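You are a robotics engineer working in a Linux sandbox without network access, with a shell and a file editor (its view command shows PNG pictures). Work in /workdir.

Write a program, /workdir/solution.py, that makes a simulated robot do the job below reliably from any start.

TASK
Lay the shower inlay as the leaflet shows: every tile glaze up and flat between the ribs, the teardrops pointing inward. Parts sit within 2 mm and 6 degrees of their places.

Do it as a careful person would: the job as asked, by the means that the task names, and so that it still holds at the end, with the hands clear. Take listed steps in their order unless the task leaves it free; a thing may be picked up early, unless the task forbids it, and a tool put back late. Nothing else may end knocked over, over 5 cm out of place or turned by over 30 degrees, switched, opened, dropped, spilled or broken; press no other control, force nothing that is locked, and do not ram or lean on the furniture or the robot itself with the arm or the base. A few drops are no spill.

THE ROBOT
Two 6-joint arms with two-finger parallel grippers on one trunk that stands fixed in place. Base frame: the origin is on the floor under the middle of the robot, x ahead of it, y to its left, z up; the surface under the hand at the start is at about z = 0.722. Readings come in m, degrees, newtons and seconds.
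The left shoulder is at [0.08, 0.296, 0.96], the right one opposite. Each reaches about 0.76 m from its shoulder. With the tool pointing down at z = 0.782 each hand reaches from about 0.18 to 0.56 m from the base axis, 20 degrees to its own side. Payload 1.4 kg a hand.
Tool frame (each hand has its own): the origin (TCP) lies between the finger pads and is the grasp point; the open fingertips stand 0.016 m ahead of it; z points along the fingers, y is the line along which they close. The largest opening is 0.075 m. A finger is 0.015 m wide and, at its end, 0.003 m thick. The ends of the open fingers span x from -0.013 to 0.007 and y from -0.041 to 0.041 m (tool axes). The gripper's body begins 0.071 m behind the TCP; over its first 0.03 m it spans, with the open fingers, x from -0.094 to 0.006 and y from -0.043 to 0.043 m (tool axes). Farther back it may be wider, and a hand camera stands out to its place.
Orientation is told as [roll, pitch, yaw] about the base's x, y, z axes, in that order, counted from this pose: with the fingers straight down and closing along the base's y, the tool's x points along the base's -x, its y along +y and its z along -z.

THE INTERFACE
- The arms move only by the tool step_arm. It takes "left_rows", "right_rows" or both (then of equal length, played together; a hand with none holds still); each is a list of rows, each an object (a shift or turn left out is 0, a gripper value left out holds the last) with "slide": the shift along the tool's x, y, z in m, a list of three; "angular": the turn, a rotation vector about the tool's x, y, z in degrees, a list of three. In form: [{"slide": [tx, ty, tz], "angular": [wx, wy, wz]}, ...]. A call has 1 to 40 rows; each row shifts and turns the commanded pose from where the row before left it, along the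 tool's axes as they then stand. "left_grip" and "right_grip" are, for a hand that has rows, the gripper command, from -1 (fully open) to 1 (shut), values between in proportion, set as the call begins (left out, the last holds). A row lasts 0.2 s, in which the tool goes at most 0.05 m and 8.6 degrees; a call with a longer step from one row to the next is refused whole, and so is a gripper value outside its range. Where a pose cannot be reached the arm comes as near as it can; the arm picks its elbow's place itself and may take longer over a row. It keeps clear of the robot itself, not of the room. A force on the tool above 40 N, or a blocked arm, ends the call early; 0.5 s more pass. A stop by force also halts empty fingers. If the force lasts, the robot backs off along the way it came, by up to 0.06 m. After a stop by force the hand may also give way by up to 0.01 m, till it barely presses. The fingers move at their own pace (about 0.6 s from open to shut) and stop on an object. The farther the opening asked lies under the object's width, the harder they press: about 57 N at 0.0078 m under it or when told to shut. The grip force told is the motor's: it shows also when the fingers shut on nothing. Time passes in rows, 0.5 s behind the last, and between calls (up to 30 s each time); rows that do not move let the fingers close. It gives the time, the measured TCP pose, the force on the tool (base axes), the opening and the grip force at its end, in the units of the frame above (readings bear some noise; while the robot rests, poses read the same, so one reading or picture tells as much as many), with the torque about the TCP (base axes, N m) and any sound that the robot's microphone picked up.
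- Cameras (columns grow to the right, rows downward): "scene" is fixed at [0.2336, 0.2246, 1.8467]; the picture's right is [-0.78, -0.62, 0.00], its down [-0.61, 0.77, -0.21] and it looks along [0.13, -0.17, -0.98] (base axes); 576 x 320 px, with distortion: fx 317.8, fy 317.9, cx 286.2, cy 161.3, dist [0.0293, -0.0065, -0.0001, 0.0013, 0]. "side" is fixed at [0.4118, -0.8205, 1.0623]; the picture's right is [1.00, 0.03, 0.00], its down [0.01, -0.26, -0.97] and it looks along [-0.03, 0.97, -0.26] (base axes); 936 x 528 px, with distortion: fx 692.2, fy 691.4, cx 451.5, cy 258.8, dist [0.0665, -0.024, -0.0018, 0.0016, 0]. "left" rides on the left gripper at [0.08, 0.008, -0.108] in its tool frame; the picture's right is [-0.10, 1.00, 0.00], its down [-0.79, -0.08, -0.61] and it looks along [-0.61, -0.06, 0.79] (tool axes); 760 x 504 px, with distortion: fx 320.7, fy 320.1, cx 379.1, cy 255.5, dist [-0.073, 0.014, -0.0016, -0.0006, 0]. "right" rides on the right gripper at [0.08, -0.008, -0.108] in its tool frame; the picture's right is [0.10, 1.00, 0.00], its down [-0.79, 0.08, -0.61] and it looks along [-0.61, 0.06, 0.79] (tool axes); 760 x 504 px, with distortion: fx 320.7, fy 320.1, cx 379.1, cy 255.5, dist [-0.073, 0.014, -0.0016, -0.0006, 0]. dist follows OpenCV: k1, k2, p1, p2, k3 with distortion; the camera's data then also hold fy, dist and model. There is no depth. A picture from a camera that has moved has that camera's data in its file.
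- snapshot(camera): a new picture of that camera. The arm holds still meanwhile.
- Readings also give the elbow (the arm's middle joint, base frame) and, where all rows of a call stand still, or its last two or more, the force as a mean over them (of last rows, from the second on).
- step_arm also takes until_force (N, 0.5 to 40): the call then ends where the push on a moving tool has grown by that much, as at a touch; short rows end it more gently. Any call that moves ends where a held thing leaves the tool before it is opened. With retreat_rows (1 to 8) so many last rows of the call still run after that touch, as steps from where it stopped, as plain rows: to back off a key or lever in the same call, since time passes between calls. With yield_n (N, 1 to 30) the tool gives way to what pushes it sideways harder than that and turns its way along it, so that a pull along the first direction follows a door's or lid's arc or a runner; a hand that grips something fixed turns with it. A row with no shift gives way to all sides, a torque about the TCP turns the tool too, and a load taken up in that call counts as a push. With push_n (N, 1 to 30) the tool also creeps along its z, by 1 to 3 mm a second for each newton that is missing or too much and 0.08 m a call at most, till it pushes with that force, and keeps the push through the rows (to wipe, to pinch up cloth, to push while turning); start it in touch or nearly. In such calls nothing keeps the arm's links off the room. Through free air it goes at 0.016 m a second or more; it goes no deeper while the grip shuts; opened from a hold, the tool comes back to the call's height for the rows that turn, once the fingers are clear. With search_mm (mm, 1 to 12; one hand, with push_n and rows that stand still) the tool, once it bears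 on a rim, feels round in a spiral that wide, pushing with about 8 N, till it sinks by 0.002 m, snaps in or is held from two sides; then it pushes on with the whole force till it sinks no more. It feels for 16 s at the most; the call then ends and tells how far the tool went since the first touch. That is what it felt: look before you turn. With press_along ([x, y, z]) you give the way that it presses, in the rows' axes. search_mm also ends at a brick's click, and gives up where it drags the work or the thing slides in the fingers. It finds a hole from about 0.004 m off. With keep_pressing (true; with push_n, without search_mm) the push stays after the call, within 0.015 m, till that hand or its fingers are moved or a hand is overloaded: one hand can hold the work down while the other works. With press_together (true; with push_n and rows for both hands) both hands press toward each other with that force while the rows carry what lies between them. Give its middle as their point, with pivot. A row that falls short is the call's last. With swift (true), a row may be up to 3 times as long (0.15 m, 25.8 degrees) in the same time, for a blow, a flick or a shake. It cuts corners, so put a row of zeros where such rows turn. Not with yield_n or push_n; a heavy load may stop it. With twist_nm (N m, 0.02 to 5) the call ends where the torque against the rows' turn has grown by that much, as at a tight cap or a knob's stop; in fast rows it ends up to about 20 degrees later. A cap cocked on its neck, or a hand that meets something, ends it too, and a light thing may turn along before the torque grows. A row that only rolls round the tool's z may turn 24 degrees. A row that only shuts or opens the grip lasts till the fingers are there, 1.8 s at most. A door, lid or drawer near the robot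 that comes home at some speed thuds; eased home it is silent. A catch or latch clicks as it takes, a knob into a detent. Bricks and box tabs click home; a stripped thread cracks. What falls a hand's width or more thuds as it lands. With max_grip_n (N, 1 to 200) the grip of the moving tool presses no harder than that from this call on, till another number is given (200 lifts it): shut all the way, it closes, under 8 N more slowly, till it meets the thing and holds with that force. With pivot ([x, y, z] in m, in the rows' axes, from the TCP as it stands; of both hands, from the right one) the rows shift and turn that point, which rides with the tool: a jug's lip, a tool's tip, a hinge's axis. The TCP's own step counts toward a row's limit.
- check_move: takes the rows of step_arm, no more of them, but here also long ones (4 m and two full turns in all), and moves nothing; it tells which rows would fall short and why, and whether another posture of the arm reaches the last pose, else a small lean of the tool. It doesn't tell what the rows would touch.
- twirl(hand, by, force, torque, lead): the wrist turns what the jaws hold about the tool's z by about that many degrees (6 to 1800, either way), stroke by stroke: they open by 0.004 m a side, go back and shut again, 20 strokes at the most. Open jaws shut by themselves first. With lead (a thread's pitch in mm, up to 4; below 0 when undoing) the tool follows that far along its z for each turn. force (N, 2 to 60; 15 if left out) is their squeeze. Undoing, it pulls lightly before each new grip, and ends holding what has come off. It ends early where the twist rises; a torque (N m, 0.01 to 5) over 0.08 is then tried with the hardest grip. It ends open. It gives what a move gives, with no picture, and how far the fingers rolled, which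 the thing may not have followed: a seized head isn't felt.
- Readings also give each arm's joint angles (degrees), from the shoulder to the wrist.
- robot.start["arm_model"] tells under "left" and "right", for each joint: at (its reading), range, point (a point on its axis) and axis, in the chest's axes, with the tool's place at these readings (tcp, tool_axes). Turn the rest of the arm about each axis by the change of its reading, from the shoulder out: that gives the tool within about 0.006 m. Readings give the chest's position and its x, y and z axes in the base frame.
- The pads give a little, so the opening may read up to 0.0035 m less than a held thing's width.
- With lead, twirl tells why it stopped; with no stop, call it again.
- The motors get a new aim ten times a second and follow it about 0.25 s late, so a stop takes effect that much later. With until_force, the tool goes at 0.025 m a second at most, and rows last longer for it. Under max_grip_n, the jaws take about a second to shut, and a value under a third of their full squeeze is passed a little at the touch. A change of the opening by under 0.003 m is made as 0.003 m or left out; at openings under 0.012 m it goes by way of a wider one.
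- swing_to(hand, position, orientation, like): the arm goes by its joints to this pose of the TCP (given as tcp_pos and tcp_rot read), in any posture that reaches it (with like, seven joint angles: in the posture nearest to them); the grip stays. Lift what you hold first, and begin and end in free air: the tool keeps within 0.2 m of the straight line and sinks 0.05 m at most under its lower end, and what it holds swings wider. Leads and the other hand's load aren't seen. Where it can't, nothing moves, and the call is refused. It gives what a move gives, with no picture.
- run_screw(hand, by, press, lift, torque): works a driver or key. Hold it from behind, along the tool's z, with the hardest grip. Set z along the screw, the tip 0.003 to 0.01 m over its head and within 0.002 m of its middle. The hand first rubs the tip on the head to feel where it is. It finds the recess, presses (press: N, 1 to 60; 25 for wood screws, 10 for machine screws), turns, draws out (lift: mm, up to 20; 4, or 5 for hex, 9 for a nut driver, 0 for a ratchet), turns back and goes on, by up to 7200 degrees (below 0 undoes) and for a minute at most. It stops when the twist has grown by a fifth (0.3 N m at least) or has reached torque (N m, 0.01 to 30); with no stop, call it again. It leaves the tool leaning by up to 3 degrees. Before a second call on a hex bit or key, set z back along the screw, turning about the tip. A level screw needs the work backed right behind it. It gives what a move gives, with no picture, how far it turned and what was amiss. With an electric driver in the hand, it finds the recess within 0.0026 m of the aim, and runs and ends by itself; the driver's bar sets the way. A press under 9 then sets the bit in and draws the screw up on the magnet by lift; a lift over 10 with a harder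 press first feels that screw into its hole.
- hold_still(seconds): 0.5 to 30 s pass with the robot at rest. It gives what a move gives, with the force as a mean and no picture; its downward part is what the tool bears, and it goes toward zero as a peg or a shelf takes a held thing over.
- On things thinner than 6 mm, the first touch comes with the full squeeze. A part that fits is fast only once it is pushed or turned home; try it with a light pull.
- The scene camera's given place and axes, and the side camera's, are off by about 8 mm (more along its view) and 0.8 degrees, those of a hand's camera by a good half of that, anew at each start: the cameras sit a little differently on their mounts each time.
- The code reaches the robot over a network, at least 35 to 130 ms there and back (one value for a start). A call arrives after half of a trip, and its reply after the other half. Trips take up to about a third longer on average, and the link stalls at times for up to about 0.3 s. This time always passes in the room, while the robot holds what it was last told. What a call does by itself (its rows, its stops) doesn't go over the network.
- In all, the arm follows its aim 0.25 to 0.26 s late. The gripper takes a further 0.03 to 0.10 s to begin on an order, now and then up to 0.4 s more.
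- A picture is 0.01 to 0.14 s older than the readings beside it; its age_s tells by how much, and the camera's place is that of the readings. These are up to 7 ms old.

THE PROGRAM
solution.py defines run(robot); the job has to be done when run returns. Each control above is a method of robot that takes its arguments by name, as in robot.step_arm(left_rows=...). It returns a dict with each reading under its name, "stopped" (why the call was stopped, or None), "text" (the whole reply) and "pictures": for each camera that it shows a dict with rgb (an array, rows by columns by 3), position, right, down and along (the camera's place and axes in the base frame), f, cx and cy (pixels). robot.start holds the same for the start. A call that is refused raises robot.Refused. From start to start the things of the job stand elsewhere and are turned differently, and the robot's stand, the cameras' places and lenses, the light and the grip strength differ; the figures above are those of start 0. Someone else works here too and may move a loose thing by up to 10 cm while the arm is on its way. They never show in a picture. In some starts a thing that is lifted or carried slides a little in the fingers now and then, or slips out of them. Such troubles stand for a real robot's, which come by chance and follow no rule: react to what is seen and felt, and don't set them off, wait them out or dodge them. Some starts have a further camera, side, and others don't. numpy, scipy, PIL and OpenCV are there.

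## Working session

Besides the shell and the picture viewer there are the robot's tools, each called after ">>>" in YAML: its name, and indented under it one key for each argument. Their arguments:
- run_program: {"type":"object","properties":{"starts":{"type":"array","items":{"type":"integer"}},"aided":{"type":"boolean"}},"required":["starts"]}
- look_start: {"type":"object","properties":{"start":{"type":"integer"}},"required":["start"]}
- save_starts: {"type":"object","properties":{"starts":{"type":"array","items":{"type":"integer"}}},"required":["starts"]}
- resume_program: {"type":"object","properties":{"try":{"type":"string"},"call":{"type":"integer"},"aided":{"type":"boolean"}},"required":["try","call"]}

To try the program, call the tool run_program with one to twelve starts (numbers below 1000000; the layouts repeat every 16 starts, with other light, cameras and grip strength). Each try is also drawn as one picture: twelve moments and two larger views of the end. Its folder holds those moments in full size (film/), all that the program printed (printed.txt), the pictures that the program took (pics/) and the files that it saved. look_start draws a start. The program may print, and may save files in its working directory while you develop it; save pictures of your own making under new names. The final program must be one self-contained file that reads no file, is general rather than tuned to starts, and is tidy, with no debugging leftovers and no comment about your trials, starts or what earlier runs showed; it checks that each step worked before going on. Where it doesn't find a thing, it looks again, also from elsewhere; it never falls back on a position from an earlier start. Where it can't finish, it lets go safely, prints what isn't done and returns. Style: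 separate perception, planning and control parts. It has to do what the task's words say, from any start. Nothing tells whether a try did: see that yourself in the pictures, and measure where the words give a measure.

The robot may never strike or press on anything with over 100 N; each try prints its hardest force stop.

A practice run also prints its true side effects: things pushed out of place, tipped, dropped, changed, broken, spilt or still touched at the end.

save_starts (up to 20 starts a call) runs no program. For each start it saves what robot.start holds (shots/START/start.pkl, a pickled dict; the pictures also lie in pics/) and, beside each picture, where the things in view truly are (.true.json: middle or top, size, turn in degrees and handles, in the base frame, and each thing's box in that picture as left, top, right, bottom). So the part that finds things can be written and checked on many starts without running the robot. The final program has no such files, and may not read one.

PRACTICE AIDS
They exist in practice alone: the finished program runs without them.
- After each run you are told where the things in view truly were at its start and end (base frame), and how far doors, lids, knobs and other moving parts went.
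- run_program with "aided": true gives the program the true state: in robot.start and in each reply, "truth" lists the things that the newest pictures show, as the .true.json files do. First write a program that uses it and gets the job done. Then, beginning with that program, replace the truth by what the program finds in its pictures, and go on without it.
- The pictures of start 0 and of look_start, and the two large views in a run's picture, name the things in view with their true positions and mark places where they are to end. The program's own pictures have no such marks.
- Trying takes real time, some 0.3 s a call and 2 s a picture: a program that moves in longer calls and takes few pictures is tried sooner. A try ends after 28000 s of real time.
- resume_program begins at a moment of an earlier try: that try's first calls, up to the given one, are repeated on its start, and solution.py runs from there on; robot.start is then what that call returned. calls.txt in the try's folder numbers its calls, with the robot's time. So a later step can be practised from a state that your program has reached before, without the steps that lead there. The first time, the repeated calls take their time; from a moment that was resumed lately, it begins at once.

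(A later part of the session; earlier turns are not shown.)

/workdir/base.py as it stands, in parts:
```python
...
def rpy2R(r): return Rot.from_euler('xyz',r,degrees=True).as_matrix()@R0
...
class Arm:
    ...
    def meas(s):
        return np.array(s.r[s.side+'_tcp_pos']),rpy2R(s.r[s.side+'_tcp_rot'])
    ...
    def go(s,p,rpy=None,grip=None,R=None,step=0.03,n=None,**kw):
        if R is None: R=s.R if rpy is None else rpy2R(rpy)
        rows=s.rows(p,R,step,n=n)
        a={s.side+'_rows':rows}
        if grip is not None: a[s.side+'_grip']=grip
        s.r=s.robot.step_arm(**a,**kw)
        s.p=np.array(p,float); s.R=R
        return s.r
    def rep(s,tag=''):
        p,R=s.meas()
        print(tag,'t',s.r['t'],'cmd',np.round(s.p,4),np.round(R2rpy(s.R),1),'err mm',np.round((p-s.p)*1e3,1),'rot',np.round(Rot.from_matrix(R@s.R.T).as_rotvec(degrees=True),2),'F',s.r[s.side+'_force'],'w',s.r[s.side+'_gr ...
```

View /workdir/tmp/a.png

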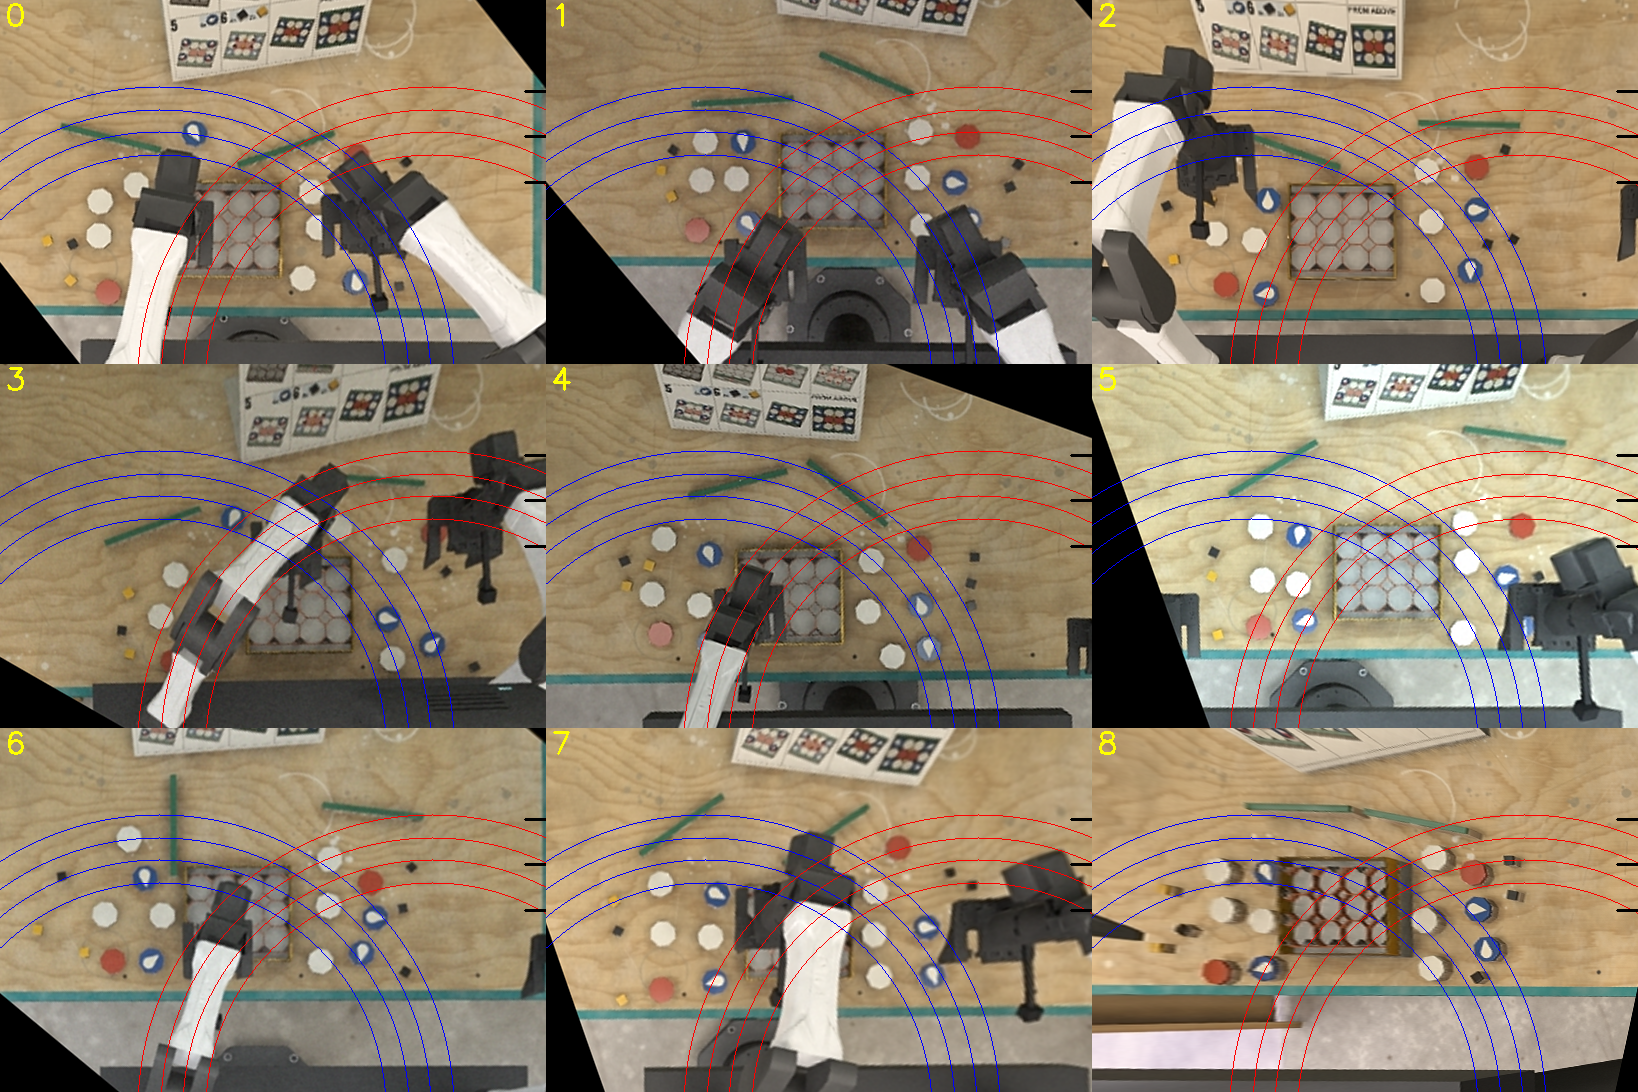

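View /workdir/tmp/b.png

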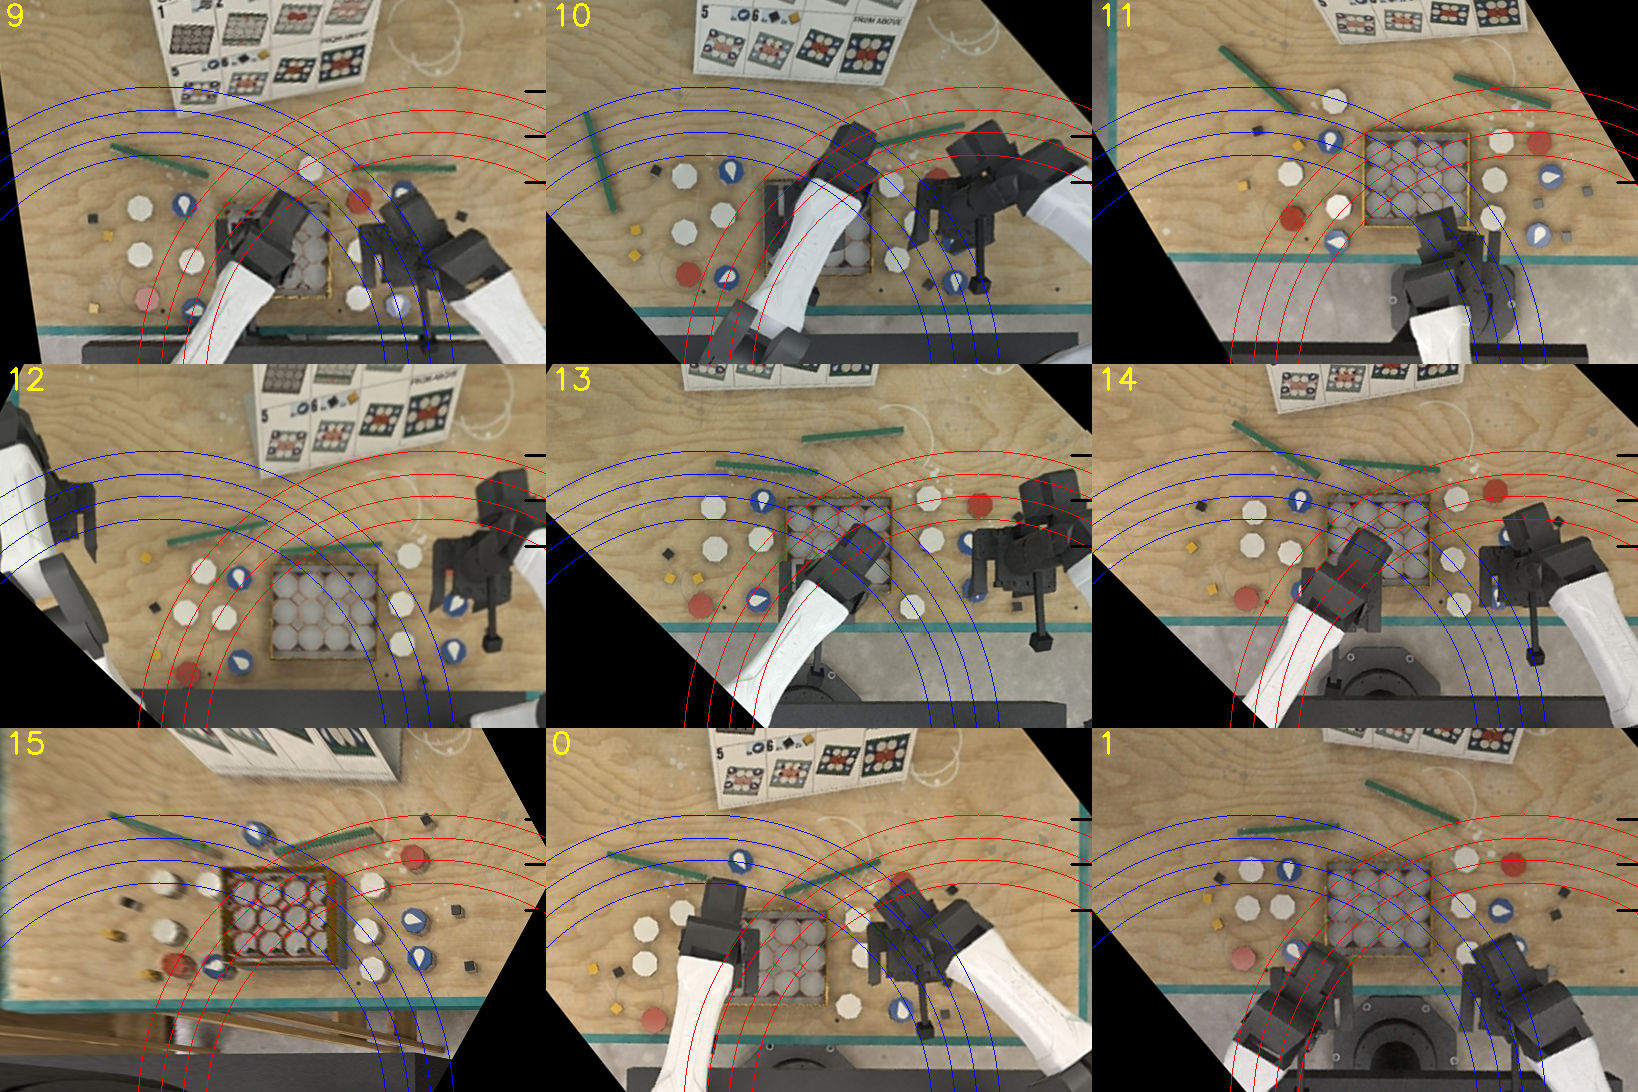

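```bash
cd /workdir; python3 - <<'EOF'
s=open('base.py').read()
s=s.replace("        s.p=np.array(p,float); s.R=R\n","        s.p=np.array(p,float); s.R=R\n        if s.r['stopped'] or 'out of reach' in s.r['text']:\n            print('SHORT',s.r['stopped'],[l for l in s.r['text'].split('\\n') if 'reach' in l]); s.p,s.R=s.meas()\n")
open('base.py','w').write(s)
EOF
cat base.py > solution.py; cat >> solution.py <<'EOF'
def run(robot):
    log=[]
    A={'left':Arm(robot,'left'),'right':Arm(robot,'right')}
    def snap(a,tag,pic=True):
        p=robot.snapshot(camera=a.side)['pictures'][a.side] if pic else None
        log.append((tag,a.side,p,{k:v for k,v in a.r.items() if k not in('pictures','truth')},a.p.copy(),a.R.copy())); a.rep(tag)
    w=np.array([t['centre'] for t in robot.start['truth'] if t['name'].startswith('white')])
    c=w.mean(0); c[0]-=0.02
    print(c)
    for side,sg in (('left',1),('right',-1)):
        a=A[side]; a.go([0.33,sg*0.42,0.95],[0,0,0]); snap(a,'park')
    for side,sg in (('left',1),('right',-1)):
        a=A[side]
        def at(x,y,z,yaw,lean):
            R=rpy2R([0,-lean,yaw]); p=np.array([x,y,z])
            for k in range(40):
                W=p+R@[-0.044,0,-0.24]-[0.06,sg*0.3,0.96]
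                if np.hypot(np.hypot(W[0],W[1])-0.02,W[2])<0.495: break
                p[:2]-=0.01*W[:2]/np.hypot(W[0],W[1])
            a.go(p,R=R)
        x,y=c[:2]; y+=sg*0.04
        at(x,y,0.90,-sg*20,0); snap(a,'view')
        for dx,dy,z,yaw,lean in ((0,0,.84,-20,0),(0,0,.79,0,0),(0,0,.79,-45,0),(0,0,.79,-90,0),(0,0,.80,-120,0),(0,0,.79,45,0),(0,0,.80,80,-15),(.05,0,.79,0,20),(.05,-.05,.81,-45,30),(-.05,.08,.80,-45,0),(-.1,.15,.85,-45,10),(0.05,.2,.83,-90,0),(0.0,0.0,.79,-20,10)):
            at(x+dx,y+sg*dy,z,sg*yaw,lean); snap(a,'view')
        for ax in range(3):
            for s in (1,-1):
                for k in range(6):
                    d=np.zeros(3); d[ax]=s*0.0007
                    a.go(a.p+d); snap(a,f'step{ax}',side=='left' )
        for s in (1,-1):
            for k in range(5):
                a.go(a.p,R=Rot.from_euler('z',s*0.3,degrees=True).as_matrix()@a.R); snap(a,'stepyaw',side=='left')
        a.go([0.45,sg*0.45,0.83],[0,-10,sg*30]); 
        for g in (-1,-0.45,0,0.45,0.8,1,-1):
            a.go(a.p,grip=g,n=4); snap(a,'grip')
        a.go([0.33,sg*0.42,0.95],[0,0,0])
    pickle.dump(log,open('log.pkl','wb'))
EOF
```

```text
(no output)
```

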